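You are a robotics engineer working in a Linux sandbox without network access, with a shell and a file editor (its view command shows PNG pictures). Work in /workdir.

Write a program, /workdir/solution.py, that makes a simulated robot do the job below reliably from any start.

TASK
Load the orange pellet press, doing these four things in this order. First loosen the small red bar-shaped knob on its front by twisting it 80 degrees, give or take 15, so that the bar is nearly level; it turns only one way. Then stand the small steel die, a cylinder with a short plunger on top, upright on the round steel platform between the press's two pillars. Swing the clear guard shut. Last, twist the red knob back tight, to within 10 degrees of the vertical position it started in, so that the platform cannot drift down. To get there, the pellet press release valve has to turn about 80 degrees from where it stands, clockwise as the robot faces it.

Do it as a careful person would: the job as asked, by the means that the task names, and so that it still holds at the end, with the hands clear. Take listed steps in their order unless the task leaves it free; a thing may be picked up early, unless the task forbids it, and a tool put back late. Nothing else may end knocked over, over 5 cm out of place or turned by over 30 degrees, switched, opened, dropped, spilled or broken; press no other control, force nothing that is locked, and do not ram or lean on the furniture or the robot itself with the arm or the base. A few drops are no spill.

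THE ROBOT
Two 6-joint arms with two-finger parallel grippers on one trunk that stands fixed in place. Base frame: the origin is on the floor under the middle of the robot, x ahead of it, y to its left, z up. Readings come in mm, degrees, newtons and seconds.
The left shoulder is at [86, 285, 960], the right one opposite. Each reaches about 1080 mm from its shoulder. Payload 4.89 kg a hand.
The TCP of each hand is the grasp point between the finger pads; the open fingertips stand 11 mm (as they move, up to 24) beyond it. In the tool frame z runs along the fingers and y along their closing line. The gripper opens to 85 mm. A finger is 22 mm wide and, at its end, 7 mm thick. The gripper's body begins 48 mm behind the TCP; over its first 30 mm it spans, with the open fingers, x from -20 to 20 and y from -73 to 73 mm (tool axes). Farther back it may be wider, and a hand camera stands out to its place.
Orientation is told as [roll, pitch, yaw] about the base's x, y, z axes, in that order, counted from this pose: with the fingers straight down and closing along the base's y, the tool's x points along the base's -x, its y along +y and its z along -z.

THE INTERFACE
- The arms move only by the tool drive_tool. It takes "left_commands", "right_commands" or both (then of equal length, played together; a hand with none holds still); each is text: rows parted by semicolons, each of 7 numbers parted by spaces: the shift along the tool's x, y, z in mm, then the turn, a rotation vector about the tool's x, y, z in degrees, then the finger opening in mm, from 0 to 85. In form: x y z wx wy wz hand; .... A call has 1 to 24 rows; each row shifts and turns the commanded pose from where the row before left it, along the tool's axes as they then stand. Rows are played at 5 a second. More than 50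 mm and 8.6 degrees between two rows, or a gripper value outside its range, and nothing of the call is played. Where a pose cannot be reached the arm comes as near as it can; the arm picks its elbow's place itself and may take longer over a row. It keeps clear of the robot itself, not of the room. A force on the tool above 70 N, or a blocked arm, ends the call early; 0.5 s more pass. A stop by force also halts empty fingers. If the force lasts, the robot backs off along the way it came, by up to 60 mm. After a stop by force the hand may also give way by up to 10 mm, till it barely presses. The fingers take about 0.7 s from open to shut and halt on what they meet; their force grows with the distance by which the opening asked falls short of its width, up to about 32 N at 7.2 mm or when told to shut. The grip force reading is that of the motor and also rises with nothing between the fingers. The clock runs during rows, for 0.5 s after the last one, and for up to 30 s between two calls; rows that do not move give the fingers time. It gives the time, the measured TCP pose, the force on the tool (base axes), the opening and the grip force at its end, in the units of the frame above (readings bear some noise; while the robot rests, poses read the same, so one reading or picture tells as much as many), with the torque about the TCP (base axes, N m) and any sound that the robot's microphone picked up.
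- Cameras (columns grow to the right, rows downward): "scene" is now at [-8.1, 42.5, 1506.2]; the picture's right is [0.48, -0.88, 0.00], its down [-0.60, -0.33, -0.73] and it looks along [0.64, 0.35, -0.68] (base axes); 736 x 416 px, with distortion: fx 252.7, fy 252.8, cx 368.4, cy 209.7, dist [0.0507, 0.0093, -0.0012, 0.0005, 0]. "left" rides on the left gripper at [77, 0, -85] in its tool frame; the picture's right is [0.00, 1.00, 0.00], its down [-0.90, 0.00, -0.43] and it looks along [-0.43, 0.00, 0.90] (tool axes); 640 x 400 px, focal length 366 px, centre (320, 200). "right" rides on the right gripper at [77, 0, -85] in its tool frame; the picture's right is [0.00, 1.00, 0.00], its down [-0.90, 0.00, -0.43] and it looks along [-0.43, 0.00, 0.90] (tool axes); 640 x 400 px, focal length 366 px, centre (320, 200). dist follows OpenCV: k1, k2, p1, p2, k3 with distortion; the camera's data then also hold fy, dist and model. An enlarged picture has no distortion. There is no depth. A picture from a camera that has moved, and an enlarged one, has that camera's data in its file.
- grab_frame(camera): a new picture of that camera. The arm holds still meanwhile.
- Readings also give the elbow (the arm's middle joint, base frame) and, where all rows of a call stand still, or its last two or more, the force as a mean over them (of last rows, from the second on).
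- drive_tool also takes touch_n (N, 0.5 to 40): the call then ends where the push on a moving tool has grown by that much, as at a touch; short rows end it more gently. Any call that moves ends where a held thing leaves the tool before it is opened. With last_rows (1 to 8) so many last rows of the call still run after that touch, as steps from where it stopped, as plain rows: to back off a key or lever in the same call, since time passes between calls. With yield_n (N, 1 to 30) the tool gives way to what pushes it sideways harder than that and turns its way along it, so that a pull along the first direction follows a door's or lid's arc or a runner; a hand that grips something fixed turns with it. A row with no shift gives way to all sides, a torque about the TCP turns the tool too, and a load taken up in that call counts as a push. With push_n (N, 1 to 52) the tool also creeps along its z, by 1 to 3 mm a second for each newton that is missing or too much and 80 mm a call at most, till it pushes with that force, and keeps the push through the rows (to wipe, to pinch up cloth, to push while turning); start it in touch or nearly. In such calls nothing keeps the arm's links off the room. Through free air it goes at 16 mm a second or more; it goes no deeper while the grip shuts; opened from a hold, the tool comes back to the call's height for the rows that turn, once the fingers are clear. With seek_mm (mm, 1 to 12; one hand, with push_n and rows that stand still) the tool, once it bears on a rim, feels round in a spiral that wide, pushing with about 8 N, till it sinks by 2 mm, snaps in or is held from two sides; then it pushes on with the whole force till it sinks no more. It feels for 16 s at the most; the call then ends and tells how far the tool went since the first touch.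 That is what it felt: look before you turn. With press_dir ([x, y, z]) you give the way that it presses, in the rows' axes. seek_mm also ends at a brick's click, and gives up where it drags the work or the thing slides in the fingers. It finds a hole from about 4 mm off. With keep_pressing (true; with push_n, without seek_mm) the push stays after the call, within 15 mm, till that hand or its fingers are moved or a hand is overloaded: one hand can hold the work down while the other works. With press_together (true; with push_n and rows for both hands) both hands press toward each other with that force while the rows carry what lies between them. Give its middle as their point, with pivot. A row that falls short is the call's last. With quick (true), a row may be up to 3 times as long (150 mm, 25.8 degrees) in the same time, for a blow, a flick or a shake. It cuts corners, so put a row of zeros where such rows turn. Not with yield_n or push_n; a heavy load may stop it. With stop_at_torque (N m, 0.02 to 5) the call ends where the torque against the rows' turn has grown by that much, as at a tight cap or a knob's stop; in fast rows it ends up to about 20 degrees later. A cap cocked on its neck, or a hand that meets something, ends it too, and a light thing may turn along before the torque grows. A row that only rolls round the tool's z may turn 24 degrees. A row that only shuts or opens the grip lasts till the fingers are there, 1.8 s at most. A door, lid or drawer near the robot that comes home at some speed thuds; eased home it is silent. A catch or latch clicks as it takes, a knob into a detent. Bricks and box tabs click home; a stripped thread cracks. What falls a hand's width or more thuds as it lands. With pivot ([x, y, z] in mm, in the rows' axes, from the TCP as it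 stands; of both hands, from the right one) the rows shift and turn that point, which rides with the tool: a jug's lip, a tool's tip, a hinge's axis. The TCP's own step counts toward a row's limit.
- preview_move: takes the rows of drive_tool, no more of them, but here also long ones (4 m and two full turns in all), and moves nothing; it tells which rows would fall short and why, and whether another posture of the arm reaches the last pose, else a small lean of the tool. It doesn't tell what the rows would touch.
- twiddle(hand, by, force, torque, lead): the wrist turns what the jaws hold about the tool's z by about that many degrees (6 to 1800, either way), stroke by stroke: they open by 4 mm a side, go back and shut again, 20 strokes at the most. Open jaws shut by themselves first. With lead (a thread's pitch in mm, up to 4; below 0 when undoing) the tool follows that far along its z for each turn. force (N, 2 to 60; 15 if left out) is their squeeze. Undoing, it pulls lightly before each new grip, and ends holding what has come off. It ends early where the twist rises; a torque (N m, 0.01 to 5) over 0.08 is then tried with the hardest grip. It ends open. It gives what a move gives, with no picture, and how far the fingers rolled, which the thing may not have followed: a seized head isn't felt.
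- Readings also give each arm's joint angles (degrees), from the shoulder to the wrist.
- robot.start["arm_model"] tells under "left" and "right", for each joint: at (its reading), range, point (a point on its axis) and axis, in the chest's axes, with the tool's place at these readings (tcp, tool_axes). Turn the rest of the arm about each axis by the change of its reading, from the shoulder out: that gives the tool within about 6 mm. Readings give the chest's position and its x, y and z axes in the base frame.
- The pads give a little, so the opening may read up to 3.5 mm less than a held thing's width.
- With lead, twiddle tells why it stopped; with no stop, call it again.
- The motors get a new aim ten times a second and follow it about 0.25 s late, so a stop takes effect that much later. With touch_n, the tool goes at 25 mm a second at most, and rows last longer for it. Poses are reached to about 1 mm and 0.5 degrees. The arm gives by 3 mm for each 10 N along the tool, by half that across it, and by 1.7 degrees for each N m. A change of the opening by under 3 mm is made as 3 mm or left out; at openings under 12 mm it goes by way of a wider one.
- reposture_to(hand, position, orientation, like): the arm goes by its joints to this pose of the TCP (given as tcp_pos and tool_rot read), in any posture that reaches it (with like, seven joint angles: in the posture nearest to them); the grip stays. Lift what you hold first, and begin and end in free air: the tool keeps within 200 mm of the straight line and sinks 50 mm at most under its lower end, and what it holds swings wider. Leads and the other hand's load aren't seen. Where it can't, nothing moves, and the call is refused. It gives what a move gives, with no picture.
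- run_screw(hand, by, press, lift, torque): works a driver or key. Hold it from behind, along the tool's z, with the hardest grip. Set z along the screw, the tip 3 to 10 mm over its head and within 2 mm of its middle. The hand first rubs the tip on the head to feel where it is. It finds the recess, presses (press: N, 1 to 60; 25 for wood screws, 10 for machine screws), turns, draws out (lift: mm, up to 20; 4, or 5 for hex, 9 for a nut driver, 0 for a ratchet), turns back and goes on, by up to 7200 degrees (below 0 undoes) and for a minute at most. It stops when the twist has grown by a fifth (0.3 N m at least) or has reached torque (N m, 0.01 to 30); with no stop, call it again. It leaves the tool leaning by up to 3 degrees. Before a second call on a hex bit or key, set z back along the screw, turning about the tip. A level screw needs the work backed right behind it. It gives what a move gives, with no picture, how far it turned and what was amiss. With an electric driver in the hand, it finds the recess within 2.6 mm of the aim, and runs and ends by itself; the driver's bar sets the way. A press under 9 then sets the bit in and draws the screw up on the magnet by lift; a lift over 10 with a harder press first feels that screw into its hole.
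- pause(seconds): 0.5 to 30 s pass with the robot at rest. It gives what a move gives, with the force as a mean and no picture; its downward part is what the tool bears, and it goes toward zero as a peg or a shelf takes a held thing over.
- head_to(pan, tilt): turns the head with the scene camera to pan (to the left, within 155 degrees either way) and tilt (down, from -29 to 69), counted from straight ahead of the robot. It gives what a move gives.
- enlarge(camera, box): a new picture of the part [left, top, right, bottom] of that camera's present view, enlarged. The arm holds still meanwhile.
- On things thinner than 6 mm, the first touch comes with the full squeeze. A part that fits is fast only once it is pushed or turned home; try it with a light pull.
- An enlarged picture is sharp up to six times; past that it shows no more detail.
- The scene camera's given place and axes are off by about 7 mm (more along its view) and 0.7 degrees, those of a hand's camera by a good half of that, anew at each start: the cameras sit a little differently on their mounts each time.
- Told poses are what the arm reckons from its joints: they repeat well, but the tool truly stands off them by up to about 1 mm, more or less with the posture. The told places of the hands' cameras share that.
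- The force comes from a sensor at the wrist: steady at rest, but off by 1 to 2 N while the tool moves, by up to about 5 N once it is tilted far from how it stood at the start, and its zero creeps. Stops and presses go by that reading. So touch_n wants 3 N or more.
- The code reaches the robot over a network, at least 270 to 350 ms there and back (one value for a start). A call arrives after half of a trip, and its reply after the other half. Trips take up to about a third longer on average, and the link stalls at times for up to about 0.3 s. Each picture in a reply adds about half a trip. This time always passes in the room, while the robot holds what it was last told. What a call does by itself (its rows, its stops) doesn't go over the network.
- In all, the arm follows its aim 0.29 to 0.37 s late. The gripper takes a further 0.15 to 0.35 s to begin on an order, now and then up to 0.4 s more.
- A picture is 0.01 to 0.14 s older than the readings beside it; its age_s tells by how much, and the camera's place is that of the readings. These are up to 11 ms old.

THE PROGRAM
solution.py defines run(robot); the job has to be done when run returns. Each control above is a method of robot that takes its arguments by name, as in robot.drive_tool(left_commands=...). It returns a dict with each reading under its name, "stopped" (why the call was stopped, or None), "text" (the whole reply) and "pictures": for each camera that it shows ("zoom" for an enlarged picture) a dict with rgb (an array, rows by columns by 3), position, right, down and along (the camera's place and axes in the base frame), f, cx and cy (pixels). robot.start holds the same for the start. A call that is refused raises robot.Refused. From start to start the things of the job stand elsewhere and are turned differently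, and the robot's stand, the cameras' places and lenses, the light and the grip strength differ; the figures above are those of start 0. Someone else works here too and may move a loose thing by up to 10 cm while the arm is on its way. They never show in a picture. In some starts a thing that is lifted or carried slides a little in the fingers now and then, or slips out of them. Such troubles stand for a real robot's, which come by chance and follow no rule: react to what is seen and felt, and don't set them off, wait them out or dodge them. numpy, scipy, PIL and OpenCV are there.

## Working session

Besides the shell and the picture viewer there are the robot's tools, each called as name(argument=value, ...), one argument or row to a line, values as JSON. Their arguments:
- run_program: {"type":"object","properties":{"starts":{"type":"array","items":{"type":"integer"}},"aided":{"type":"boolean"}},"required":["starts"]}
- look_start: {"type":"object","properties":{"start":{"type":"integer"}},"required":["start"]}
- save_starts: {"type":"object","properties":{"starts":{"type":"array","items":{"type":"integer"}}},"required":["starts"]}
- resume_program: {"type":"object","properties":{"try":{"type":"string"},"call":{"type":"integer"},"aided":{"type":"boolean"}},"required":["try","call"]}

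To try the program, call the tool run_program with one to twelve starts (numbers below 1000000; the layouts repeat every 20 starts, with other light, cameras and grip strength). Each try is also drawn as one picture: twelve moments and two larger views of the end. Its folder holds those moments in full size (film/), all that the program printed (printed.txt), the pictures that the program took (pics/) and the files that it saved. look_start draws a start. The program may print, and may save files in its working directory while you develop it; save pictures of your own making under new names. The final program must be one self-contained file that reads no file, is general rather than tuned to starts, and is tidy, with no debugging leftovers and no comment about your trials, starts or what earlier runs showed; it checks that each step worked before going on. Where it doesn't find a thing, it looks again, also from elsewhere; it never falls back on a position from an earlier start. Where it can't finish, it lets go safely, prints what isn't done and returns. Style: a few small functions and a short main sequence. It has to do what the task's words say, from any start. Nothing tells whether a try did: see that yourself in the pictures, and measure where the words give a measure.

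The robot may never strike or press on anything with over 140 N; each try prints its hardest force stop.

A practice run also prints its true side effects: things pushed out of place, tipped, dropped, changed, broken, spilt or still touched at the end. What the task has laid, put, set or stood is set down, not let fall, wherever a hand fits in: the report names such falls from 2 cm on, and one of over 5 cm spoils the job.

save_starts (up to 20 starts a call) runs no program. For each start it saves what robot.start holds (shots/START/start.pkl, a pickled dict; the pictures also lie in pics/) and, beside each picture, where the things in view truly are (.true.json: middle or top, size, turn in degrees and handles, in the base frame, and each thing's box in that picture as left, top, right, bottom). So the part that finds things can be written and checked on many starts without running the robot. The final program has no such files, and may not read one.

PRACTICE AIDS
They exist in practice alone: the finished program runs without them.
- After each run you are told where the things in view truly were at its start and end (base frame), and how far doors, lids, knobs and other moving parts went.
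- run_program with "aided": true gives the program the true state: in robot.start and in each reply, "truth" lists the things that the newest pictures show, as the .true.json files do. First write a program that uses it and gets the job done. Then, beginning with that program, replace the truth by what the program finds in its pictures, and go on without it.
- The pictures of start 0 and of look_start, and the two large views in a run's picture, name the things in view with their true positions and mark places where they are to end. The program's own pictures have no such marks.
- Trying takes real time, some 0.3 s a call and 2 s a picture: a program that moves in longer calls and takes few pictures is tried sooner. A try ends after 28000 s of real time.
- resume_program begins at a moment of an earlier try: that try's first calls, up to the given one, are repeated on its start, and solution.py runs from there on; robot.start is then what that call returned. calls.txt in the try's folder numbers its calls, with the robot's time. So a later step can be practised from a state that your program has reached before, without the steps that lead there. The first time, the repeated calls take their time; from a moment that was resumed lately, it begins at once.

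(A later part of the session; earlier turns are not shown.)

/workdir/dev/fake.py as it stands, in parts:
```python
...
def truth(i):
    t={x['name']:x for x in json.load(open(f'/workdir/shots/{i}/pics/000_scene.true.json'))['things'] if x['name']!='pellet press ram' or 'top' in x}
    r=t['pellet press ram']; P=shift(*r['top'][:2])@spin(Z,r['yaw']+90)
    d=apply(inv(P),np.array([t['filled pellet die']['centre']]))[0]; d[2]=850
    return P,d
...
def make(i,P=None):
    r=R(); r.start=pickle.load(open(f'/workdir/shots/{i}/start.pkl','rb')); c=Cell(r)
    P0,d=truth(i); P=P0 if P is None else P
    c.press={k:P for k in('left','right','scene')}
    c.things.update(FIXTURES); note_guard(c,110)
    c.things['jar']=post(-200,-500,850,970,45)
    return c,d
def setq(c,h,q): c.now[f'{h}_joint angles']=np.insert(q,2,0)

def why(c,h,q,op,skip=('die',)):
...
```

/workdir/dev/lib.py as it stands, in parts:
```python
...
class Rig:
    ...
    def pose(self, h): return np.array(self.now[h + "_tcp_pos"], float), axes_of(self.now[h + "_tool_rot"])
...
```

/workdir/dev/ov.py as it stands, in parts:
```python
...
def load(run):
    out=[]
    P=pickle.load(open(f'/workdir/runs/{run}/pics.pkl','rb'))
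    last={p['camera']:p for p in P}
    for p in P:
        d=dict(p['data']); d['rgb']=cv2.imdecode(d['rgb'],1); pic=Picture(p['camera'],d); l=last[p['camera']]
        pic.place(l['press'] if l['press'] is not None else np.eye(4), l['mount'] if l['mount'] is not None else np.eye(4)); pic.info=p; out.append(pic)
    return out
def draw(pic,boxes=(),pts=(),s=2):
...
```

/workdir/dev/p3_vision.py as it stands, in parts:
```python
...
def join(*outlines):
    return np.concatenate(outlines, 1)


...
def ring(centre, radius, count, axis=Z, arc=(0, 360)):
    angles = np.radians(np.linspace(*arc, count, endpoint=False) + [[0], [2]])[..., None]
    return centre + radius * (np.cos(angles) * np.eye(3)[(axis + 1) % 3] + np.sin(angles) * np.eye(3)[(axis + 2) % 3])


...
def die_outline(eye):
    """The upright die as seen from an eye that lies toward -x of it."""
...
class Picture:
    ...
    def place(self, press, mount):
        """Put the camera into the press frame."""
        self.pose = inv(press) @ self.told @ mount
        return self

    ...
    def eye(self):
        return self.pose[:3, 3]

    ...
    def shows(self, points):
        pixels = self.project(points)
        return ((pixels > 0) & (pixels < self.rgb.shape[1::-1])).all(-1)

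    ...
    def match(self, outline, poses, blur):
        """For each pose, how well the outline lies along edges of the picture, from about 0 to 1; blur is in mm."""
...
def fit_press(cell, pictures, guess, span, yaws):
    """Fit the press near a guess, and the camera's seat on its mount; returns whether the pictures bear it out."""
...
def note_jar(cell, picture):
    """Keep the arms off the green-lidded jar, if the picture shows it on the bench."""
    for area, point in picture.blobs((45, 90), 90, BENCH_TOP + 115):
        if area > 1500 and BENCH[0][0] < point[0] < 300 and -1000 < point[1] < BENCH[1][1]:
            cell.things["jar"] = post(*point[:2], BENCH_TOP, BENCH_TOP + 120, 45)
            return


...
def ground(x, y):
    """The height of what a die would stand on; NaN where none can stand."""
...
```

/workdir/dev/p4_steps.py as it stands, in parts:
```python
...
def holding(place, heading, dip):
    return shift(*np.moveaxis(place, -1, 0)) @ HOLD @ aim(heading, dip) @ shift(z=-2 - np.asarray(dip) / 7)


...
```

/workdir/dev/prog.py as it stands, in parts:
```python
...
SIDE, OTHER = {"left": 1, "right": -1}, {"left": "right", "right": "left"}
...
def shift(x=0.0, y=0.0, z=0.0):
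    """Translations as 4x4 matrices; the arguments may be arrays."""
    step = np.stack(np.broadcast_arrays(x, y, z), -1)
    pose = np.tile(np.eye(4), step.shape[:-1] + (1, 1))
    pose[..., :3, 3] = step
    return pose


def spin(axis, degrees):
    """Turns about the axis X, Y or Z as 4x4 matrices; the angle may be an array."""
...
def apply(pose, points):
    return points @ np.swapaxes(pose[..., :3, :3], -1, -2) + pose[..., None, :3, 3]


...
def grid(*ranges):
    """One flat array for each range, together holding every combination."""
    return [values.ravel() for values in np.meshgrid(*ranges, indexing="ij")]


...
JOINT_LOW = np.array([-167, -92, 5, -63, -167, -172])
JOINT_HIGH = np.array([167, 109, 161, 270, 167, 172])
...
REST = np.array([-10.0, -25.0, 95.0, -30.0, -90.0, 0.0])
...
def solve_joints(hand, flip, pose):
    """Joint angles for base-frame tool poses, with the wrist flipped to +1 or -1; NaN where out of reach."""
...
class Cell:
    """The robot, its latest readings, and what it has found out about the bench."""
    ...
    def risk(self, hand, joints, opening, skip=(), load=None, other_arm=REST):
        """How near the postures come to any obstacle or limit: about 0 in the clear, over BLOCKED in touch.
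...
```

```bash
cd /workdir/dev; grep -n -E "plan_carry|locate_die|pic#|fit_press" ../runs/017_start221/log.txt | head -40 | cut -c1-200; echo; grep -E "plan_carry|locate_die|pic#|fit_press|route" ../runs/017_start205/log.txt | head -30 | cut -c1-200; cat show.py; cat ov.py
```

```text
1:0.0 pic#0 scene 
2:2.2 pic#1 scene 
3:  > fit_press (True, 'scene', [389.25, 805.64, 45.08], array([0.5, 5.1, 3.9])) cpu 2.6 score last 0.74 top 0.74
18:28.8 pic#2 scene 
19:  > locate_die [ -75.3 -469.4  850. ] cpu 0.8 score last 0.77 top 0.77
31:46.4 pic#3 left 
37:51.9 pic#4 left 
38:  > fit_press (True, 'left', [394.48, 813.68, 44.76], array([ 0.2, -4.4,  1.4])) cpu 0.3 score last 0.65 top 0.74
50:77.0 pic#5 left 
56:84.3 pic#6 scene 
57:  > locate_die [ -75.3 -469.4  850. ] cpu 0.8 score last 0.78 top 0.78
59:  > plan_carry (array([ -75.3, -469.4,  850. ]), 'left', 1, 50, -90, array([ -88, -100,  970]), 33) cpu 4.1
68:105.0 pic#7 left 
69:  > locate_die [ -74.5 -471.9  850. ] cpu 0.1 score last 0.69 top 0.69
72:110.5 pic#8 left 
73:  > locate_die None cpu 0.1 score last 0.22 top 0.33
76:114.8 pic#9 left 
77:  > locate_die [ -74.2 -472.1  850. ] cpu 0.1 score last 0.65 top 0.65
79:  > plan_carry (array([ -74.2, -472.1,  850. ]), 'left', 1, 50, -90, array([ -88, -100,  970]), 32) cpu 3.1
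80:114.8 pic#10 left 
81:  > locate_die [ -74.4 -472.   850. ] cpu 0.1 score last 0.64 top 0.66
84:124.0 pic#11 left 
85:  > locate_die None cpu 0.1 score last 0.20 top 0.29
88:128.3 pic#12 left 
89:  > locate_die [ -74.6 -471.7  850. ] cpu 0.1 score last 0.64 top 0.64
91:  > plan_carry (array([ -74.6, -471.7,  850. ]), 'left', 1, 50, -90, array([ -88, -100,  970]), 41) cpu 2.5
92:128.3 pic#13 left 
93:  > locate_die [ -74.3 -472.   850. ] cpu 0.1 score last 0.66 top 0.66
96:136.9 pic#14 left 
97:  > locate_die None cpu 0.1 score last 0.26 top 0.35
100:141.2 pic#15 left 
101:  > locate_die [ -74.8 -472.   850. ] cpu 0.1 score last 0.64 top 0.64
103:  > plan_carry (array([ -74.8, -472. ,  850. ]), 'left', 1, 50, -90, array([ -88, -100,  970]), 34) cpu 3.2
104:141.2 pic#16 left 
105:  > locate_die [ -74.7 -471.7  850. ] cpu 0.1 score last 0.65 top 0.65
108:150.3 pic#17 left 
109:  > locate_die None cpu 0.1 score last 0.15 top 0.24
112:154.7 pic#18 left 
113:  > locate_die [ -74.6 -471.9  850. ] cpu 0.1 score last 0.63 top 0.63
115:  > plan_carry (array([ -74.6, -471.9,  850. ]), 'left', 1, 50, -90, array([ -88, -100,  970]), 44) cpu 2.2

0.0 pic#0 scene 
1.8 pic#1 scene 
  > fit_press (True, 'scene', [946.61, 197.4, -0.11], array([-0.2,  1.5,  3.4])) cpu 2.6 score last 0.81 top 0.81
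  > route (43, 0.0) cpu 0.0
  > route (37, 0.0) cpu 0.0
23.6 pic#2 scene 
  > locate_die [ 100.6 -270.9  850. ] cpu 0.9 score last 0.66 top 0.67
  > route (19, 0.0) cpu 0.0
29.2 pic#3 left 
  > route (19, 0.0) cpu 0.0
34.7 pic#4 left 
  > fit_press (True, 'left', [951.5, 200.58, -0.07], array([ 1. ,  0.7, -0. ])) cpu 0.3 score last 0.75 top 0.77
  > route (22, 0.18) cpu 0.0
57.8 pic#5 left 
  > route (34, 0.45) cpu 0.0
64.8 pic#6 scene 
  > locate_die [ 100.6 -270.9  850. ] cpu 0.8 score last 0.66 top 0.67
  ! plan_carry TROUBLE no grip takes the die any nearer to the platform
69.1 pic#7 scene 
  > locate_die [ 100.6 -270.9  850. ] cpu 0.8 score last 0.66 top 0.67
  ! plan_carry TROUBLE no grip takes the die any nearer to the platform
73.4 pic#8 scene 
  > locate_die [ 100.6 -270.9  850. ] cpu 0.8 score last 0.66 top 0.67
  ! plan_carry TROUBLE no grip takes the die any nearer to the platform
77.7 pic#9 scene 
  > locate_die [ 100.6 -270.9  850. ] cpu 0.8 score last 0.66 top 0.67
  ! plan_carry TROUBLE no grip takes the die any nearer to the platform
82.0 pic#10 scene 
  > locate_die [ 100.6 -270.9  850. ] cpu 0.8 score last 0.66 top 0.67
  ! plan_carry TROUBLE no grip takes the die any nearer to the platform
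"""show.py run idx[:x0,y0,x1,y1] ... -> /tmp/show.png"""
import sys, pickle, cv2, numpy as np
run=sys.argv[1]; P=pickle.load(open(f'/workdir/runs/{run}/pics.pkl','rb')); ims=[]
for a in sys.argv[2:]:
    i,*b=a.split(':'); im=cv2.imdecode(P[int(i)]['data']['rgb'],1)[...,::-1]
    if b:
        x0,y0,x1,y1=map(int,b[0].split(',')); im=im[y0:y1,x0:x1]
    s=min(640/im.shape[1],400/im.shape[0]); im=cv2.resize(im,None,fx=s,fy=s,interpolation=cv2.INTER_CUBIC)
    c=np.zeros((400,640,3),np.uint8); c[:im.shape[0],:im.shape[1]]=im[:400,:640]; cv2.putText(c,i,(5,20),0,0.7,(0,255,255),2); ims.append(c)
if len(ims)%2 and len(ims)>1: ims.append(0*ims[0])
cv2.imwrite('/tmp/show.png',np.vstack([np.hstack(ims[i:i+2]) for i in range(0,len(ims),2)]))
import sys, pickle
from prog import *
np.set_printoptions(precision=1, suppress=True, linewidth=220)
def load(run):
    out=[]
    P=pickle.load(open(f'/workdir/runs/{run}/pics.pkl','rb'))
    last={p['camera']:p for p in P}
    for p in P:
        d=dict(p['data']); d['rgb']=cv2.imdecode(d['rgb'],1); pic=Picture(p['camera'],d); l=last[p['camera']]
        pic.place(l['press'] if l['press'] is not None else np.eye(4), l['mount'] if l['mount'] is not None else np.eye(4)); pic.info=p; out.append(pic)
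    return out
def draw(pic,boxes=(),pts=(),s=2):
    im=cv2.resize(pic.rgb[...,::-1],None,fx=s,fy=s,interpolation=cv2.INTER_CUBIC)
    px=lambda p: tuple(np.round((pic.project(np.array([p],float))[0]+.5)*s-.5).astype(int).tolist())
    for pose,lo,hi,*_ in boxes:
        c=np.array([lo,hi],float)
        for ax in range(3):
            for i in (0,1):
                for j in (0,1):
                    a=c[0].copy(); a[(ax+1)%3]=c[i,(ax+1)%3]; a[(ax+2)%3]=c[j,(ax+2)%3]; b=a.copy(); b[ax]=c[1,ax]
                    a,b=apply(pose,np.array([a,b]))
                    if min(apply(inv(pic.pose),np.array([a,b]))[:,2])>20: cv2.line(im,px(a),px(b),(0,255,0),1)
    for p in pts: cv2.circle(im,px(p),1,(0,255,255),-1)
    return im
def ray(pic,u,v,s=1):
    return pic.eye, pic.pose[:3,:3]@[*((np.array([u,v])+.5)/s-.5-pic.centre)/pic.focal,1]
def hit(pic,u,v,axis,val,s=1):
    o,d=ray(pic,u,v,s); return o+d*(val-o[axis])/d[axis]
```

```bash
cd /workdir/dev; python show.py 017_start221 7 8 11 9; sed -n 66,76p ../runs/017_start221/log.txt | cut -c1-200
```

```text
102.5 l rep [-35.2   9.7 120.6 137.8  50.7 102.1] err 0.5 
105.0 l x3  [ -75.3 -409.3  952.9] F [ 0.6 -1.4 -2.1] T [-0.07, 0.01, -0.1] w 80.4 0.1  
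105.0 pic#7 left 
  > locate_die [ -74.5 -471.9  850. ] cpu 0.1 score last 0.69 top 0.69
107.2 l x2  [ -74.4 -430.   930.3] F [ 0.4 -1.1 -1.3] T [-0.02, 0.02, -0.07] w 80.4 0.0  
110.5 l x12 {'touch_n': 6} [ -73.8 -465.7  888.3] F [ 0.9 -1.7 -1.4] T [-0.01, 0.11, -0.12] w 80.4 0.0  
110.5 pic#8 left 
  > locate_die None cpu 0.1 score last 0.22 top 0.33
112.8 l x3  [ -73.7 -465.5  888.2] F [ 1.  -1.6 -0.9] T [0.0, 0.13, -0.14] w 80.4 0.0  
114.8 l x5  [ -74.3 -411.5  953.6] F [ 1.6 -1.3 -2.2] T [-0.14, 0.09, -0.2] w 80.4 0.1  
114.8 pic#9 left 
```

View /tmp/show.png

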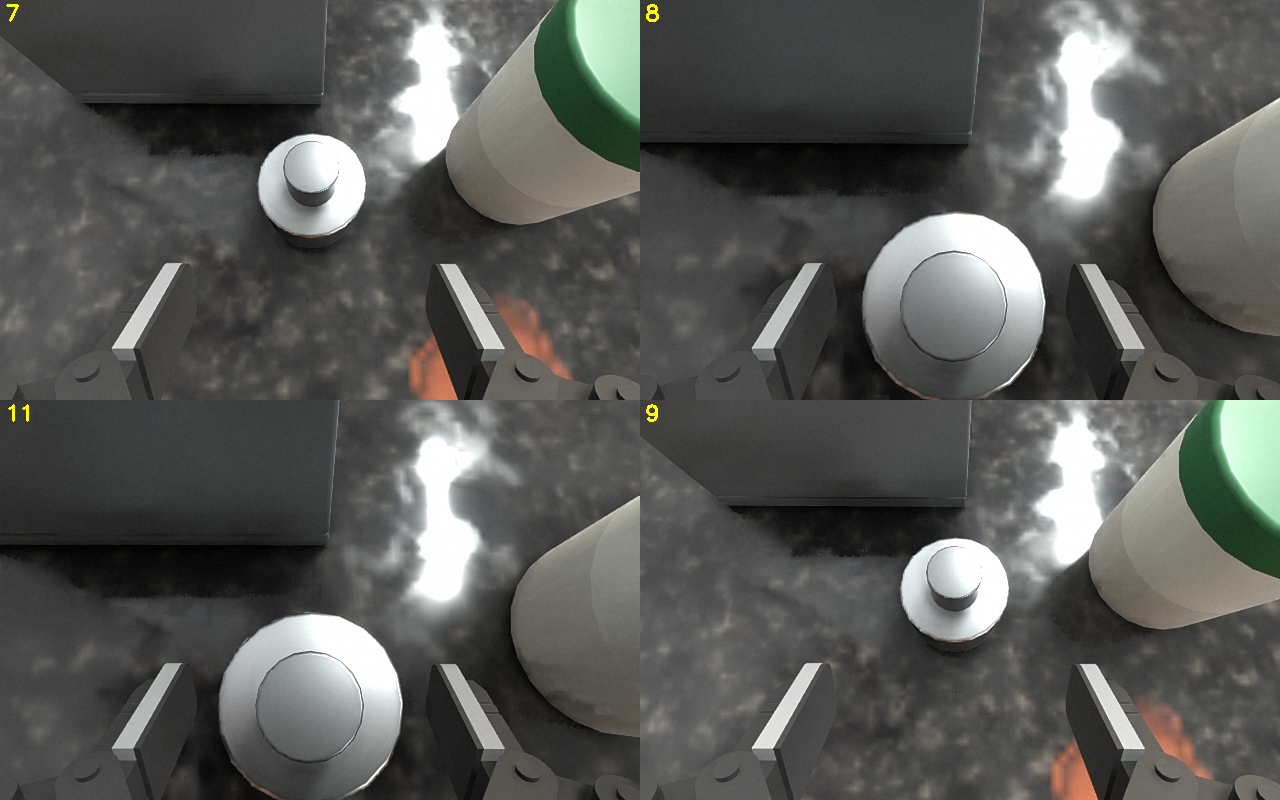

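```bash
cd /workdir/dev; export OMP_NUM_THREADS=1; cat > /tmp/t.py <<'E'
import sys; sys.path.insert(0,'/workdir/dev')
from ov import *
P=load('017_start221'); pic=P[8]; print(pic.eye)
d=np.array([-74.5,-471.9,850])
rings=join(ring((0,0,44.4),27.6,28),ring((0,0,69.6),12.3,16))
for dz in (-6,-4,-2,0,2,4,6):
    st=np.arange(-6,6.1,.5); x,y=grid(st,st); poses=shift(d[0]+x,d[1]+y,850+dz); s=pic.match(rings,poses,1.0); k=s.argmax(); print(dz,x[k],y[k],s[k].round(2), pic.match(rings,poses,1.3).max().round(2))
cv2.imwrite('/tmp/show.png',draw(pic,pts=rings[0]+d))
E
python /tmp/t.py
```

```text
[ -75.  -475.5 1002.7]
-6 0.0 -1.5 0.77 0.74
-4 0.0 -1.5 0.76 0.73
-2 0.0 -1.0 0.68 0.7
0 0.0 -1.0 0.54 0.62
2 -0.5 -0.5 0.34 0.43
4 -1.5 4.0 0.33 0.38
6 4.5 2.0 0.37 0.42
```

View /tmp/show.png

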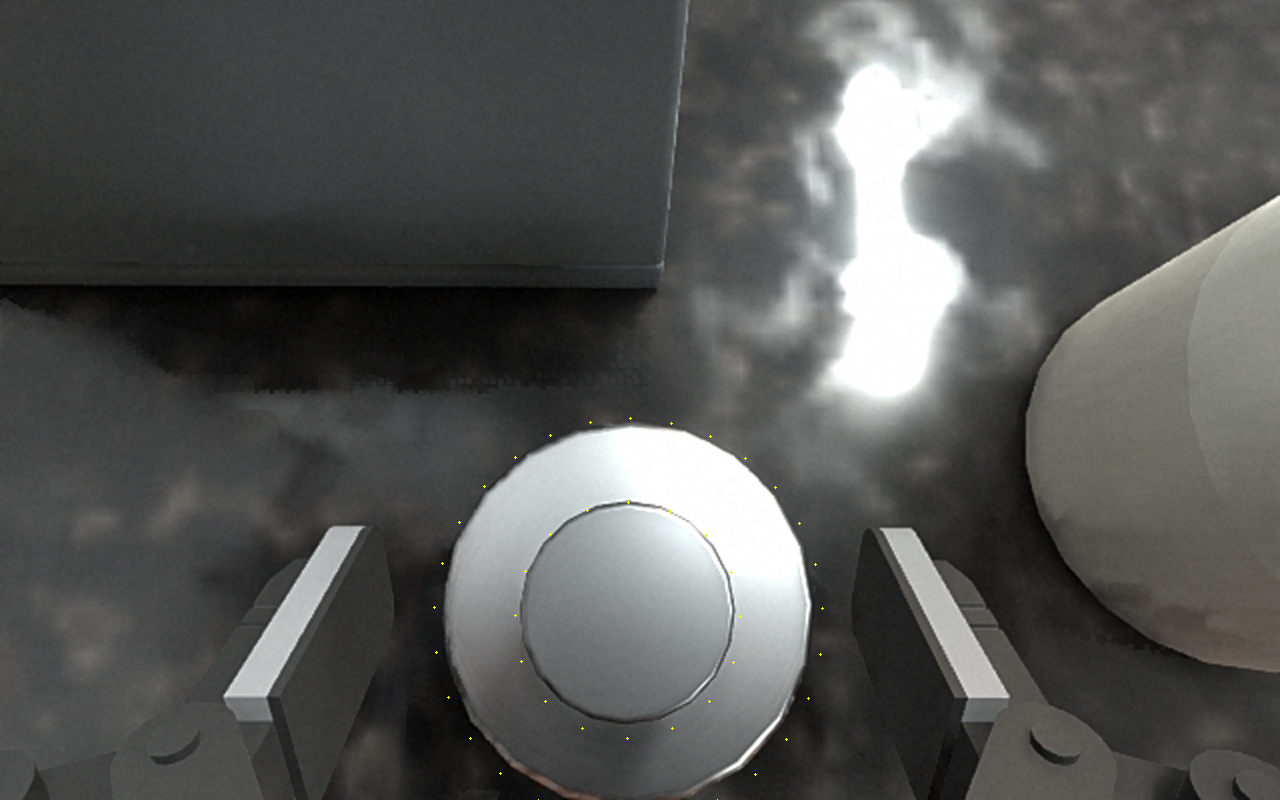

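```bash
cd /workdir/dev; export OMP_NUM_THREADS=1; cat > t_survey.py <<'E'
from ov import *
import fake, glob, os
for run in sys.argv[1:]:
    run=os.path.basename(run)
    if not os.path.exists(f'/workdir/runs/{run}/pics.pkl'): continue
    i=int(run.split('start')[1].split('_')[0])%20; T,_=fake.truth(i); P=load(run)
    for cam in SIDE:
        ps=[p for p in P if p.camera==cam and 'survey' in p.info['where']]
        if len(ps)<2: continue
        ps=ps[-2:]; c=Cell.__new__(Cell); c.press={}; c.mount={}
        ok=fit_press(c,ps,ps[0].info['press'],48,np.arange(-4,5,2)); e=inv(T)@c.press[cam]; m=c.mount[cam]
        print(run,cam,'err',e[:2,3],round(np.degrees(e[1,0]),2),'mount',m[:3,3],Rotation.from_matrix(m[:3,:3]).as_rotvec(degrees=True).round(2).tolist(),'views',[(p.eye.round().tolist()) for p in ps])
E
python t_survey.py ../runs/01[1-7]*
```

```text
011_start3 left err [ 1. -1.] -0.13 mount [1.8 5.2 4.4] [0.41, 0.19, 0.03] views [[-457.0, 39.0, 1246.0], [-409.0, -21.0, 1218.0]]
012_start0 left err [1.2 0. ] -0.13 mount [ 1.8  2.8 -5.4] [0.26, 0.06, 0.26] views [[-463.0, 38.0, 1255.0], [-418.0, -26.0, 1223.0]]
012_start2 left err [1.3 0.1] -0.12 mount [ 1.4  1.7 11.3] [-0.15, 0.21, 0.01] views [[-375.0, -28.0, 1258.0], [-388.0, 84.0, 1217.0]]
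012_start2 right err [1.4 1.1] 0.1 mount [ 1.  -0.3 -0.6] [0.49, -0.04, 0.37] views [[-397.0, -146.0, 1222.0], [-417.0, -29.0, 1222.0]]
012_start5 left err [ 0.3 -0.4] -0.12 mount [-1.  -2.4 -4.2] [0.22, -0.31, 0.09] views [[-419.0, -88.0, 1226.0], [-422.0, 31.0, 1224.0]]
012_start5 right err [-2.5 -0.5] -0.21 mount [-3.2  3.   0.4] [0.25, 0.17, 0.1] views [[-414.0, -86.0, 1219.0], [-470.0, -33.0, 1250.0]]
015_start0 left err [0.3 0.1] -0.14 mount [ 2.1  3.2 -6.1] [0.27, 0.04, 0.27] views [[-463.0, 38.0, 1254.0], [-418.0, -26.0, 1223.0]]
015_start0 right err [-1.8  0.8] 0.01 mount [-0.9  1.1  1.7] [0.15, 0.32, 0.38] views [[-397.0, -143.0, 1220.0], [-417.0, -30.0, 1219.0]]
015_start1 left err [ 2.2 -0.1] -0.18 mount [-3.7 -3.2  7.5] [-0.37, -0.16, 0.23] views [[-372.0, 220.0, 1252.0], [-391.0, 84.0, 1221.0]]
015_start16 left err [ 2.8 -0.7] -0.11 mount [0.1 0.5 2.8] [0.47, 0.51, 0.56] views [[-463.0, 34.0, 1252.0], [-418.0, -33.0, 1220.0]]
015_start2 left err [1.  0.1] -0.11 mount [ 1.7  1.8 11.1] [-0.15, 0.16, -0.02] views [[-375.0, -28.0, 1258.0], [-387.0, 84.0, 1217.0]]
015_start2 right err [1.9 1.4] 0.07 mount [ 0.8 -0.7 -0.3] [0.48, -0.03, 0.37] views [[-398.0, -146.0, 1222.0], [-419.0, -29.0, 1222.0]]
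015_start9 left err [-0.1 -1.3] -0.17 mount [-1.8 -0.9  0.5] [-0.06, -0.67, 0.13] views [[-417.0, -30.0, 1223.0], [-417.0, -32.0, 1223.0]]
017_start204 left err [0.8 0.1] -0.13 mount [-3.2  2.8  1.6] [0.18, -0.09, -0.2] views [[-464.0, -13.0, 1251.0], [-410.0, -11.0, 1223.0]]
017_start204 right err [-1.9  1. ] -0.1 mount [-0.2 -0.4 -1.8] [-0.01, 0.14, 0.38] views [[-413.0, -90.0, 1223.0], [-469.0, -29.0, 1254.0]]
017_start205 left err [1.5 0.6] -0.07 mount [ 1.   0.7 -0. ] [0.25, -0.23, 0.14] views [[-474.0, -34.0, 1253.0], [-424.0, -33.0, 1221.0]]
017_start206 left err [ 3.  -0.9] -0.33 mount [1.3 0.7 3.8] [-0.03, -0.02, 0.46] views [[-458.0, -24.0, 1251.0], [-408.0, -21.0, 1219.0]]
017_start207 left err [ 1.2 -0.4] -0.17 mount [ 2.3  0.6 -7.5] [0.08, 0.11, -0.11] views [[-422.0, -34.0, 1226.0], [-424.0, -31.0, 1224.0]]
017_start207 right err [-2.5  1. ] 0.01 mount [-1.2 -1.8  0.7] [0.22, 0.01, 0.06] views [[-396.0, -143.0, 1222.0], [-467.0, -27.0, 1252.0]]
017_start208 left err [ 1.3 -0.9] -0.14 mount [-0.7 -2.1  3.2] [0.3, -0.06, 0.23] views [[-471.0, -32.0, 1253.0], [-420.0, -33.0, 1221.0]]
017_start221 left err [ 4.4 -3.4] -0.24 mount [ 0.2 -4.4  1.4] [-0.32, 0.64, -0.16] views [[-387.0, 214.0, 1256.0], [-409.0, 77.0, 1222.0]]
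```

```bash
cd /workdir/dev; export OMP_NUM_THREADS=1; cat > /tmp/t.py <<'E'
import sys,os,glob; sys.path.insert(0,'/workdir/dev')
from ov import *
rings=join(ring((0,0,44.4),27.6,28,arc=(35,335)),ring((0,0,69.6),12.3,16))
full=die_outline([-1000,0]); rows=[]
for run in sorted(glob.glob('/workdir/runs/01[5-7]*/pics.pkl')):
    run=run.split('/')[-2]; P=load(run)
    for k,p in enumerate(P[:26]):
        w=p.info['where']
        if not ({'find_die','move_die','pick_up'}&set(w)) or 'held_die' in w or 'survey' in w: continue
        if p.camera=='scene': c=(0,-300); span=600
        else:
            n=p.info['now']; c=apply(inv(p.info['press']),np.array([n[p.camera+'_tcp_pos']]))[0]; span=200
        st=np.arange(-span,span+1,2.5); x,y=grid(c[0]+st,c[1]+st); pl=np.column_stack([x,y,ground(x,y)]); pl=pl[np.isfinite(pl[:,2])]; pl=pl[p.shows(pl+[0,0,45])]
        s=pl-p.eye; poses=shift(*pl.T)@spin(Z,np.degrees(np.arctan2(s[:,1],s[:,0]))); out=[]
        for o in (full,rings):
            sc=p.match(o,poses,1.3); b=sc.argmax(); far=norm(pl-pl[b],axis=1)>15; out.append((pl[b],sc[b],sc[far].max()))
        print(run[4:],k,p.camera[0],'d',round(norm(out[0][0][:2]-p.eye[:2])),'full %.2f %.2f'%out[0][1:],'rings %.2f %.2f'%out[1][1:],'DIFF' if norm(out[0][0]-out[1][0])>5 else '')
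E
python /tmp/t.py | awk '{printf "%s%s", $0, (NR%2? " | ":"\n")}'
```

```text
start0 5 s d 963 full 0.63 0.26 rings 0.77 0.40  | start0 8 r d 126 full 0.78 0.23 rings 0.90 0.25 
start0 9 r d 49 full 0.60 0.24 rings 0.71 0.20  | start0 10 r d 152 full 0.60 0.30 rings 0.75 0.25 
start0 11 r d 83 full 0.66 0.24 rings 0.72 0.30  | start0 12 r d 20 full 0.50 0.18 rings 0.68 0.20 
start0 13 r d 107 full 0.55 0.17 rings 0.64 0.22  | start0 14 l d 143 full 0.75 0.20 rings 0.85 0.27 
start0 15 l d 65 full 0.59 0.19 rings 0.63 0.22  | start0 18 l d 147 full 0.56 0.30 rings 0.56 0.34 
start1 5 s d 779 full 0.76 0.27 rings 0.88 0.39  | start16 5 s d 856 full 0.78 0.27 rings 0.84 0.38 
start16 6 l d 58 full 0.58 0.21 rings 0.75 0.23  | start16 7 l d 3 full 0.40 0.17 rings 0.73 0.22 
start16 9 l d 57 full 0.60 0.40 rings 0.70 0.37  | start16 10 l d 145 full 0.73 0.20 rings 0.77 0.32 
start16 11 l d 64 full 0.62 0.21 rings 0.73 0.27  | start16 14 l d 149 full 0.55 0.24 rings 0.54 0.28 
start2 5 s d 711 full 0.67 0.25 rings 0.75 0.39  | start2 8 r d 55 full 0.70 0.33 rings 0.80 0.25 
start2 9 r d 4 full 0.42 0.30 rings 0.81 0.29  | start2 11 r d 59 full 0.61 0.31 rings 0.70 0.31 
start2 12 r d 137 full 0.68 0.17 rings 0.70 0.31  | start2 13 r d 57 full 0.59 0.24 rings 0.70 0.32 
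start2 16 r d 134 full 0.51 0.32 rings 0.46 0.41  | start9 5 s d 935 full 0.72 0.29 rings 0.81 0.38 
start9 6 l d 57 full 0.66 0.27 rings 0.75 0.31  | start9 7 l d 2 full 0.38 0.17 rings 0.70 0.21 
start9 9 l d 55 full 0.53 0.42 rings 0.59 0.44  | start9 10 l d 135 full 0.69 0.17 rings 0.79 0.31 
start9 11 l d 57 full 0.68 0.21 rings 0.78 0.33  | start9 14 l d 135 full 0.60 0.29 rings 0.61 0.35 
start204 2 s d 1017 full 0.73 0.30 rings 0.84 0.39  | start204 7 s d 1017 full 0.73 0.29 rings 0.84 0.41 
start204 10 r d 41 full 0.70 0.31 rings 0.80 0.32  | start204 11 r d 8 full 0.37 0.22 rings 0.59 0.23 
start204 13 r d 41 full 0.53 0.32 rings 0.54 0.32  | start204 14 l d 179 full 0.59 0.20 rings 0.56 0.33 
start204 15 l d 146 full 0.63 0.26 rings 0.62 0.29  | start204 16 l d 65 full 0.62 0.25 rings 0.69 0.29 
start204 19 l d 148 full 0.55 0.22 rings 0.56 0.25  | start205 2 s d 1038 full 0.67 0.30 rings 0.74 0.40 
start205 6 s d 1038 full 0.67 0.29 rings 0.74 0.39  | start205 7 s d 1038 full 0.67 0.29 rings 0.74 0.40 
start205 8 s d 1038 full 0.67 0.29 rings 0.73 0.40  | start205 9 s d 1038 full 0.67 0.29 rings 0.73 0.40 
start205 10 s d 1038 full 0.67 0.29 rings 0.74 0.39  | start205 11 s d 1038 full 0.67 0.29 rings 0.74 0.39 
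start205 12 s d 1038 full 0.67 0.29 rings 0.73 0.40  | start205 13 s d 1038 full 0.67 0.29 rings 0.73 0.40 
start205 14 s d 1038 full 0.67 0.29 rings 0.74 0.39  | start205 15 s d 1038 full 0.67 0.29 rings 0.74 0.39 
start205 16 s d 1038 full 0.67 0.29 rings 0.73 0.39  | start205 17 s d 1038 full 0.67 0.29 rings 0.73 0.40 
start205 18 s d 1038 full 0.67 0.29 rings 0.73 0.39  | start205 19 s d 1038 full 0.67 0.29 rings 0.73 0.39 
start205 20 s d 1038 full 0.67 0.29 rings 0.74 0.39  | start206 2 s d 950 full 0.77 0.28 rings 0.88 0.39 
start206 6 s d 950 full 0.77 0.26 rings 0.88 0.40  | start206 7 l d 41 full 0.65 0.33 rings 0.75 0.32 
start206 8 l d 8 full 0.34 0.27 rings 0.64 0.29  | start206 10 l d 40 full 0.57 0.26 rings 0.60 0.31 
start206 11 l d 144 full 0.76 0.19 rings 0.78 0.34  | start206 12 l d 62 full 0.48 0.20 rings 0.52 0.26 
start206 15 l d 145 full 0.52 0.23 rings 0.54 0.30  | start207 2 s d 916 full 0.73 0.26 rings 0.88 0.40 
start207 6 s d 916 full 0.72 0.26 rings 0.88 0.40  | start207 9 r d 94 full 0.67 0.16 rings 0.78 0.22 
start207 10 r d 112 full 0.62 0.19 rings 0.70 0.24  | start207 11 r d 38 full 0.52 0.19 rings 0.66 0.25 
start207 13 r d 111 full 0.64 0.24 rings 0.75 0.26  | start207 14 l d 150 full 0.70 0.32 rings 0.78 0.37 
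start207 15 l d 70 full 0.68 0.26 rings 0.78 0.29  | start207 18 l d 155 full 0.53 0.24 rings 0.54 0.29 
start208 2 s d 843 full 0.71 0.28 rings 0.77 0.40  | start208 6 s d 843 full 0.71 0.28 rings 0.77 0.40 
start208 7 l d 38 full 0.63 0.35 rings 0.74 0.34  | start208 8 l d 10 full 0.30 0.23 rings 0.49 0.23 
start208 10 l d 38 full 0.59 0.27 rings 0.67 0.31  | start208 11 l d 140 full 0.66 0.21 rings 0.74 0.38 
start208 12 l d 61 full 0.45 0.19 rings 0.51 0.29  | start208 15 l d 144 full 0.54 0.27 rings 0.58 0.34 
start221 2 s d 774 full 0.74 0.27 rings 0.89 0.39  | start221 6 s d 774 full 0.75 0.26 rings 0.90 0.40 
start221 7 l d 53 full 0.63 0.29 rings 0.75 0.28  | start221 8 l d 88 full 0.34 0.30 rings 0.44 0.33 DIFF
start221 9 l d 50 full 0.64 0.30 rings 0.77 0.28  | start221 10 l d 50 full 0.64 0.29 rings 0.76 0.29 
start221 11 l d 88 full 0.32 0.27 rings 0.38 0.29 DIFF | start221 12 l d 51 full 0.63 0.28 rings 0.75 0.27 
start221 13 l d 51 full 0.64 0.28 rings 0.76 0.27  | start221 14 l d 88 full 0.32 0.30 rings 0.41 0.31 DIFF
start221 15 l d 51 full 0.61 0.30 rings 0.70 0.28  | start221 16 l d 51 full 0.61 0.30 rings 0.70 0.28 
start221 17 l d 88 full 0.31 0.27 rings 0.36 0.29 DIFF | start221 18 l d 50 full 0.65 0.28 rings 0.76 0.27 
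start221 19 l d 50 full 0.66 0.28 rings 0.77 0.27  | start221 20 l d 88 full 0.33 0.28 rings 0.42 0.30 DIFF
start221 21 l d 51 full 0.63 0.27 rings 0.75 0.27  | start221 22 l d 51 full 0.63 0.26 rings 0.76 0.27 
start221 23 l d 89 full 0.32 0.29 rings 0.42 0.31 DIFF | start221 24 l d 50 full 0.65 0.28 rings 0.77 0.29 
start221 25 l d 50 full 0.66 0.28 rings 0.77 0.30  | 
```

```bash
cd /workdir/dev; export OMP_NUM_THREADS=1; cat > /tmp/t.py <<'E'
import sys; sys.path.insert(0,'/workdir/dev')
from fake import *
c,d0=make(5); print(d0, c.press['left'][:2,3]); print([ (j['range']) for j in c.robot.start['arm_model']['right']['joints']] if 'joints' in c.robot.start['arm_model']['right'] else c.robot.start['arm_model']['right'])
for h in SIDE: setq(c,h,REST)
D=np.arange(10,75,4); H=np.arange(-60,80,4)
for f in (1,-1):
  print('flip',f,'    '+' '.join(f'{h:3d}' for h in H))
  for dip in D:
    T=holding(d0,H,dip+0*H); q=solve_joints('right',f,c.press['right']@T); r=c.risk('right',q,80,skip=['die']); row=[]
    for k in range(len(H)):
        if not np.isfinite(q[k]).all(): row.append('  .')
        elif r[k]>=1000: row.append(' L%d'%(np.argmax((q[k]<JOINT_LOW)|(q[k]>JOINT_HIGH))+1))
        elif r[k]>100: w=why(c,'right',q[k],80).split()[0]; row.append(w[0]+'%2d'%min(99,abs(int(w.split(':')[1]))))
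        else: row.append('%3d'%q[k,2])
    print(f'{dip:8d}   ',' '.join(row))
E
python /tmp/t.py
```

```text
[ 101. -272.  850.] [950. 200.]
{'at': [27.41, -7.67, 0.0, 82.7, 74.99, 90.01, 27.43], 'range': [[-170.0, 170.0], [-95.0, 112.0], [0.0, 0.0], [2.0, 164.0], [-66.0, 273.0], [-170.0, 170.0], [-175.0, 175.0]], 'point': [[60.0, -420.0, 0.0], [-3.5, -297.5, 0.0], [-3.5, -297.5, 0.0], [6.5, -439.9, 421.2], [342.6, -265.5, 522.5], [284.2, -152.8, 522.5], [372.9, -106.8, 422.4]], 'axis': [[0.0, 0.0, 1.0], [-0.4604, 0.8877, 0.0], [0.0, 0.0, 0.0], [-0.4604, 0.8877, 0.0], [0.4604, -0.8877, 0.0], [-0.8877, -0.4604, 0.0008], [-0.0006, -0.0005, -1.0]], 'slides': [False, False, False, False, False, False, False], 'tcp': [372.8, -106.9, 280.3], 'tool_axes': [[-1.0, 0.0004, 0.0006], [0.0004, 1.0, -0.0005], [-0.0006, -0.0005, -1.0]]}
flip 1     -60 -56 -52 -48 -44 -40 -36 -32 -28 -24 -20 -16 -12  -8  -4   0   4   8  12  16  20  24  28  32  36  40  44  48  52  56  60  64  68  72  76
      10      .   .   .   .   .   .   .   .   .   .   .   .   .   .  L6  L6  L6  L6  L6  L6  L6  L6  L6  L6  L6  L6 b92   .   .   .   .   .   .   .   .
      14      .   .   .   .   .   .   .   .   .   .   .   .   .  L3  L6  L6  L6  L6  L6  L6  L6  L6  L6  L6 b74 b73 b72 b71   .   .   .   .   .   .   .
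      18      .   .   .   .   .   .   .   .   .   .   .   .   . b55  L6  L6  L6  L6  L6  L6  L6  L6  L6 j56 b54 b53 b52 b51 b49   .   .   .   .   .   .
      22      .   .   .   .   .   .   .   .   .   .   .   . b34 b35  L6  L6  L6  L6  L6  L6  L6  L6  L6 j57 j46 j34 b31 m34 m41 m48   .   .   .   .   .
      26      .   .   .   .   .   .   .   .   .   .   .   . b15 b15 b16  L6  L6  L6  L6  L6  L6  L6 j71 j60 j48 j37 j27 m32 m39 m46 m53   .   .   .   .
      30      .   .   .   .   .   .   .   .   .   .   .  L3 b14 b10 j 7  L6  L6  L6  L6  L6  L6  L6 j63 j62 j52 j41 j31 m32 m39 m45 m52   .   .   .   .
      34      .   .   .   .   .   .   .   .   .   .   .  L3 b14 b 9 j10 j22  L6  L6  L6  L6  L6 j56 j52 j46 j46 j45 j35 m34 m40 m46 m47   .   .   .   .
      38      .   .   .   .   .   .   .   .   .   .   .   . b13 b 9 j11 j22  L6  L6  L6  L6  L6 j45 j45 j43 j36 j31 m30 m33 m35 m32   .   .   .   .   .
      42      .   .   .   .   .   .   .   .   .   .   .   . b13 b 9 j 8 j15  L6  L6  L6  L6  L6 j29 j29 j27 j24 m19 m20 m19 m17 j13   .   .   .   .   .
      46      .   .   .   .   .   .   .   .   .   .   .   .   . b 8 b 4 j 6  L6  L6  L6  L6  L6 j14 j13 j11 j 9 m 5 j 5 j 6  L3   .   .   .   .   .   .
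      50      .   .   .   .   .   .   .   .   .   .   .   .   .   .   . b 0  L6  L6  L6  L6  L6  20  20  18  16  13   8   .   .   .   .   .   .   .   .
      54      .   .   .   .   .   .   .   .   .   .   .   .   .   .   .   .   .   .  L6  L6  L6   9   8  L3   .   .   .   .   .   .   .   .   .   .   .
      58      .   .   .   .   .   .   .   .   .   .   .   .   .   .   .   .   .   .   .   .   .   .   .   .   .   .   .   .   .   .   .   .   .   .   .
      62      .   .   .   .   .   .   .   .   .   .   .   .   .   .   .   .   .   .   .   .   .   .   .   .   .   .   .   .   .   .   .   .   .   .   .
      66      .   .   .   .   .   .   .   .   .   .   .   .   .   .   .   .   .   .   .   .   .   .   .   .   .   .   .   .   .   .   .   .   .   .   .
      70      .   .   .   .   .   .   .   .   .   .   .   .   .   .   .   .   .   .   .   .   .   .   .   .   .   .   .   .   .   .   .   .   .   .   .
      74      .   .   .   .   .   .   .   .   .   .   .   .   .   .   .   .   .   .   .   .   .   .   .   .   .   .   .   .   .   .   .   .   .   .   .
flip -1     -60 -56 -52 -48 -44 -40 -36 -32 -28 -24 -20 -16 -12  -8  -4   0   4   8  12  16  20  24  28  32  36  40  44  48  52  56  60  64  68  72  76
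      10      .   .   .   .   .   .   .   .   .   .   .   .   .   .   .   .   .   .   .   .   .   .   .   .   .   .   .   .   .   .   .   .   .   .   .
      14      .   .   .   .   .   .   .   .   .   .   .   .   .   .   .   .   .   .   .   .   .   .   .   .   .   .   .   .   .   .   .   .   .   .   .
      18      .   .   .   .   .   .   .   .   .   .   .   .   .   .   .   .   .   .   .   .   .   .   .   .   .   .   .   .   .   .   .   .   .   .   .
      22      .   .   .   .   .   .   .   .   .   .   .   .   .   .   .   .   .   .   .   .   .   .   .   .   .   .   .   .   .   .   .   .   .   .   .
      26      .   .   .   .   .   .   .   .   .   .   .   .   .   .   .   .   .   .   .   .   .   .   .   .   .   .   .   .   .   .   .   .   .   .   .
      30      .   .   .   .   .   .   .   .   .   .   .   .   .   .   .   .   .   .   .   .   .   .   .   .   .   .   .   .   .   .   .   .   .   .   .
      34      .   .   .   .   .   .   .   .   .   .   .   .   .   .   .   .   .   .   .   .   .   .   .   .   .   .   .   .   .   .   .   .   .   .   .
      38      .   .   .   .   .   .   .   .   .   .   .   .   .   .   .   .   .   .   .   .   .   .   .   .   .   .   .   .   .   .   .   .   .   .   .
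      42      .   .   .   .   .   .   .   .   .   .   .   .   .   .   .   .   .   .   .   .   .   .   .   .   .   .   .   .   .   .   .   .   .   .   .
      46      .   .   .   .   .   .   .   .   .   .   .   .   .   .   .   .   .   .   .   .   .   .   .   .   .   .   .   .   .   .   .   .   .   .   .
      50      .   .   .   .   .   .   .   .   .   .   .   .   .   .   .   .   .   .   .   .   .   .   .   .   .   .   .   .   .   .   .   .   .   .   .
      54      .   .   .   .   .   .   .   .   .   .   .   .   .   .   .   .   .   .   .   .   .   .   .   .   .   .   .   .   .   .   .   .   .   .   .
      58      .   .   .   .   .   .   .   .   .   .   .   .   .   .   .   .   .   .   .   .   .   .   .   .   .   .   .   .   .   .   .   .   .   .   .
      62      .   .   .   .   .   .   .   .   .   .   .   .   .   .   .   .   .   .   .   .   .   .   .   .   .   .   .   .   .   .   .   .   .   .   .
      66      .   .   .   .   .   .   .   .   .   .   .   .   .   .   .   .   .   .   .   .   .   .   .   .   .   .   .   .   .   .   .   .   .   .   .
      70      .   .   .   .   .   .   .   .   .   .   .   .   .   .   .   .   .   .   .   .   .   .   .   .   .   .   .   .   .   .   .   .   .   .   .
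      74      .   .   .   .   .   .   .   .   .   .   .   .   .   .   .   .   .   .   .   .   .   .   .   .   .   .   .   .   .   .   .   .   .   .   .
```

```bash
cd /workdir/dev; export OMP_NUM_THREADS=1; cat > /tmp/t.py <<'E'
import sys; sys.path.insert(0,'/workdir/dev')
from ov import *
import fake
for run in ['017_start205','017_start204','017_start206','017_start221','017_start207','017_start208']:
    P=load(run); c=Cell.__new__(Cell); c.things={}; note_jar(c,P[2]); print(run,c.things['jar'].pose[:3,3] if c.things else None)
import json
print([t for t in json.load(open('/workdir/shots/1/pics/000_scene.true.json'))['things'] if 'jar' in t['name']])
P=load('017_start205'); p=P[0]; n=p.info['now']; p.place(np.eye(4),np.eye(4))
im=cv2.resize(p.rgb[...,::-1],None,fx=2,fy=2,interpolation=cv2.INTER_CUBIC)
cv2.imwrite('/tmp/a.png',im)
E
python /tmp/t.py; ls ../runs/017_start204/film | head -20
```

```text
017_start205 [-208.5 -495.3  910. ]
017_start204 [-209.8 -498.6  910. ]
017_start206 [-212.7 -499.9  910. ]
017_start221 [-209.1 -494.2  910. ]
017_start207 [-209.9 -497.5  910. ]
017_start208 [-209.9 -495.1  910. ]
[]
00_0s.png
01_12s.png
02_31s.png
03_57s.png
04_76s.png
05_97s.png
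06_118s.png
07_145s.png
08_170s.png
09_214s.png
10_251s.png
11_295s.png
```

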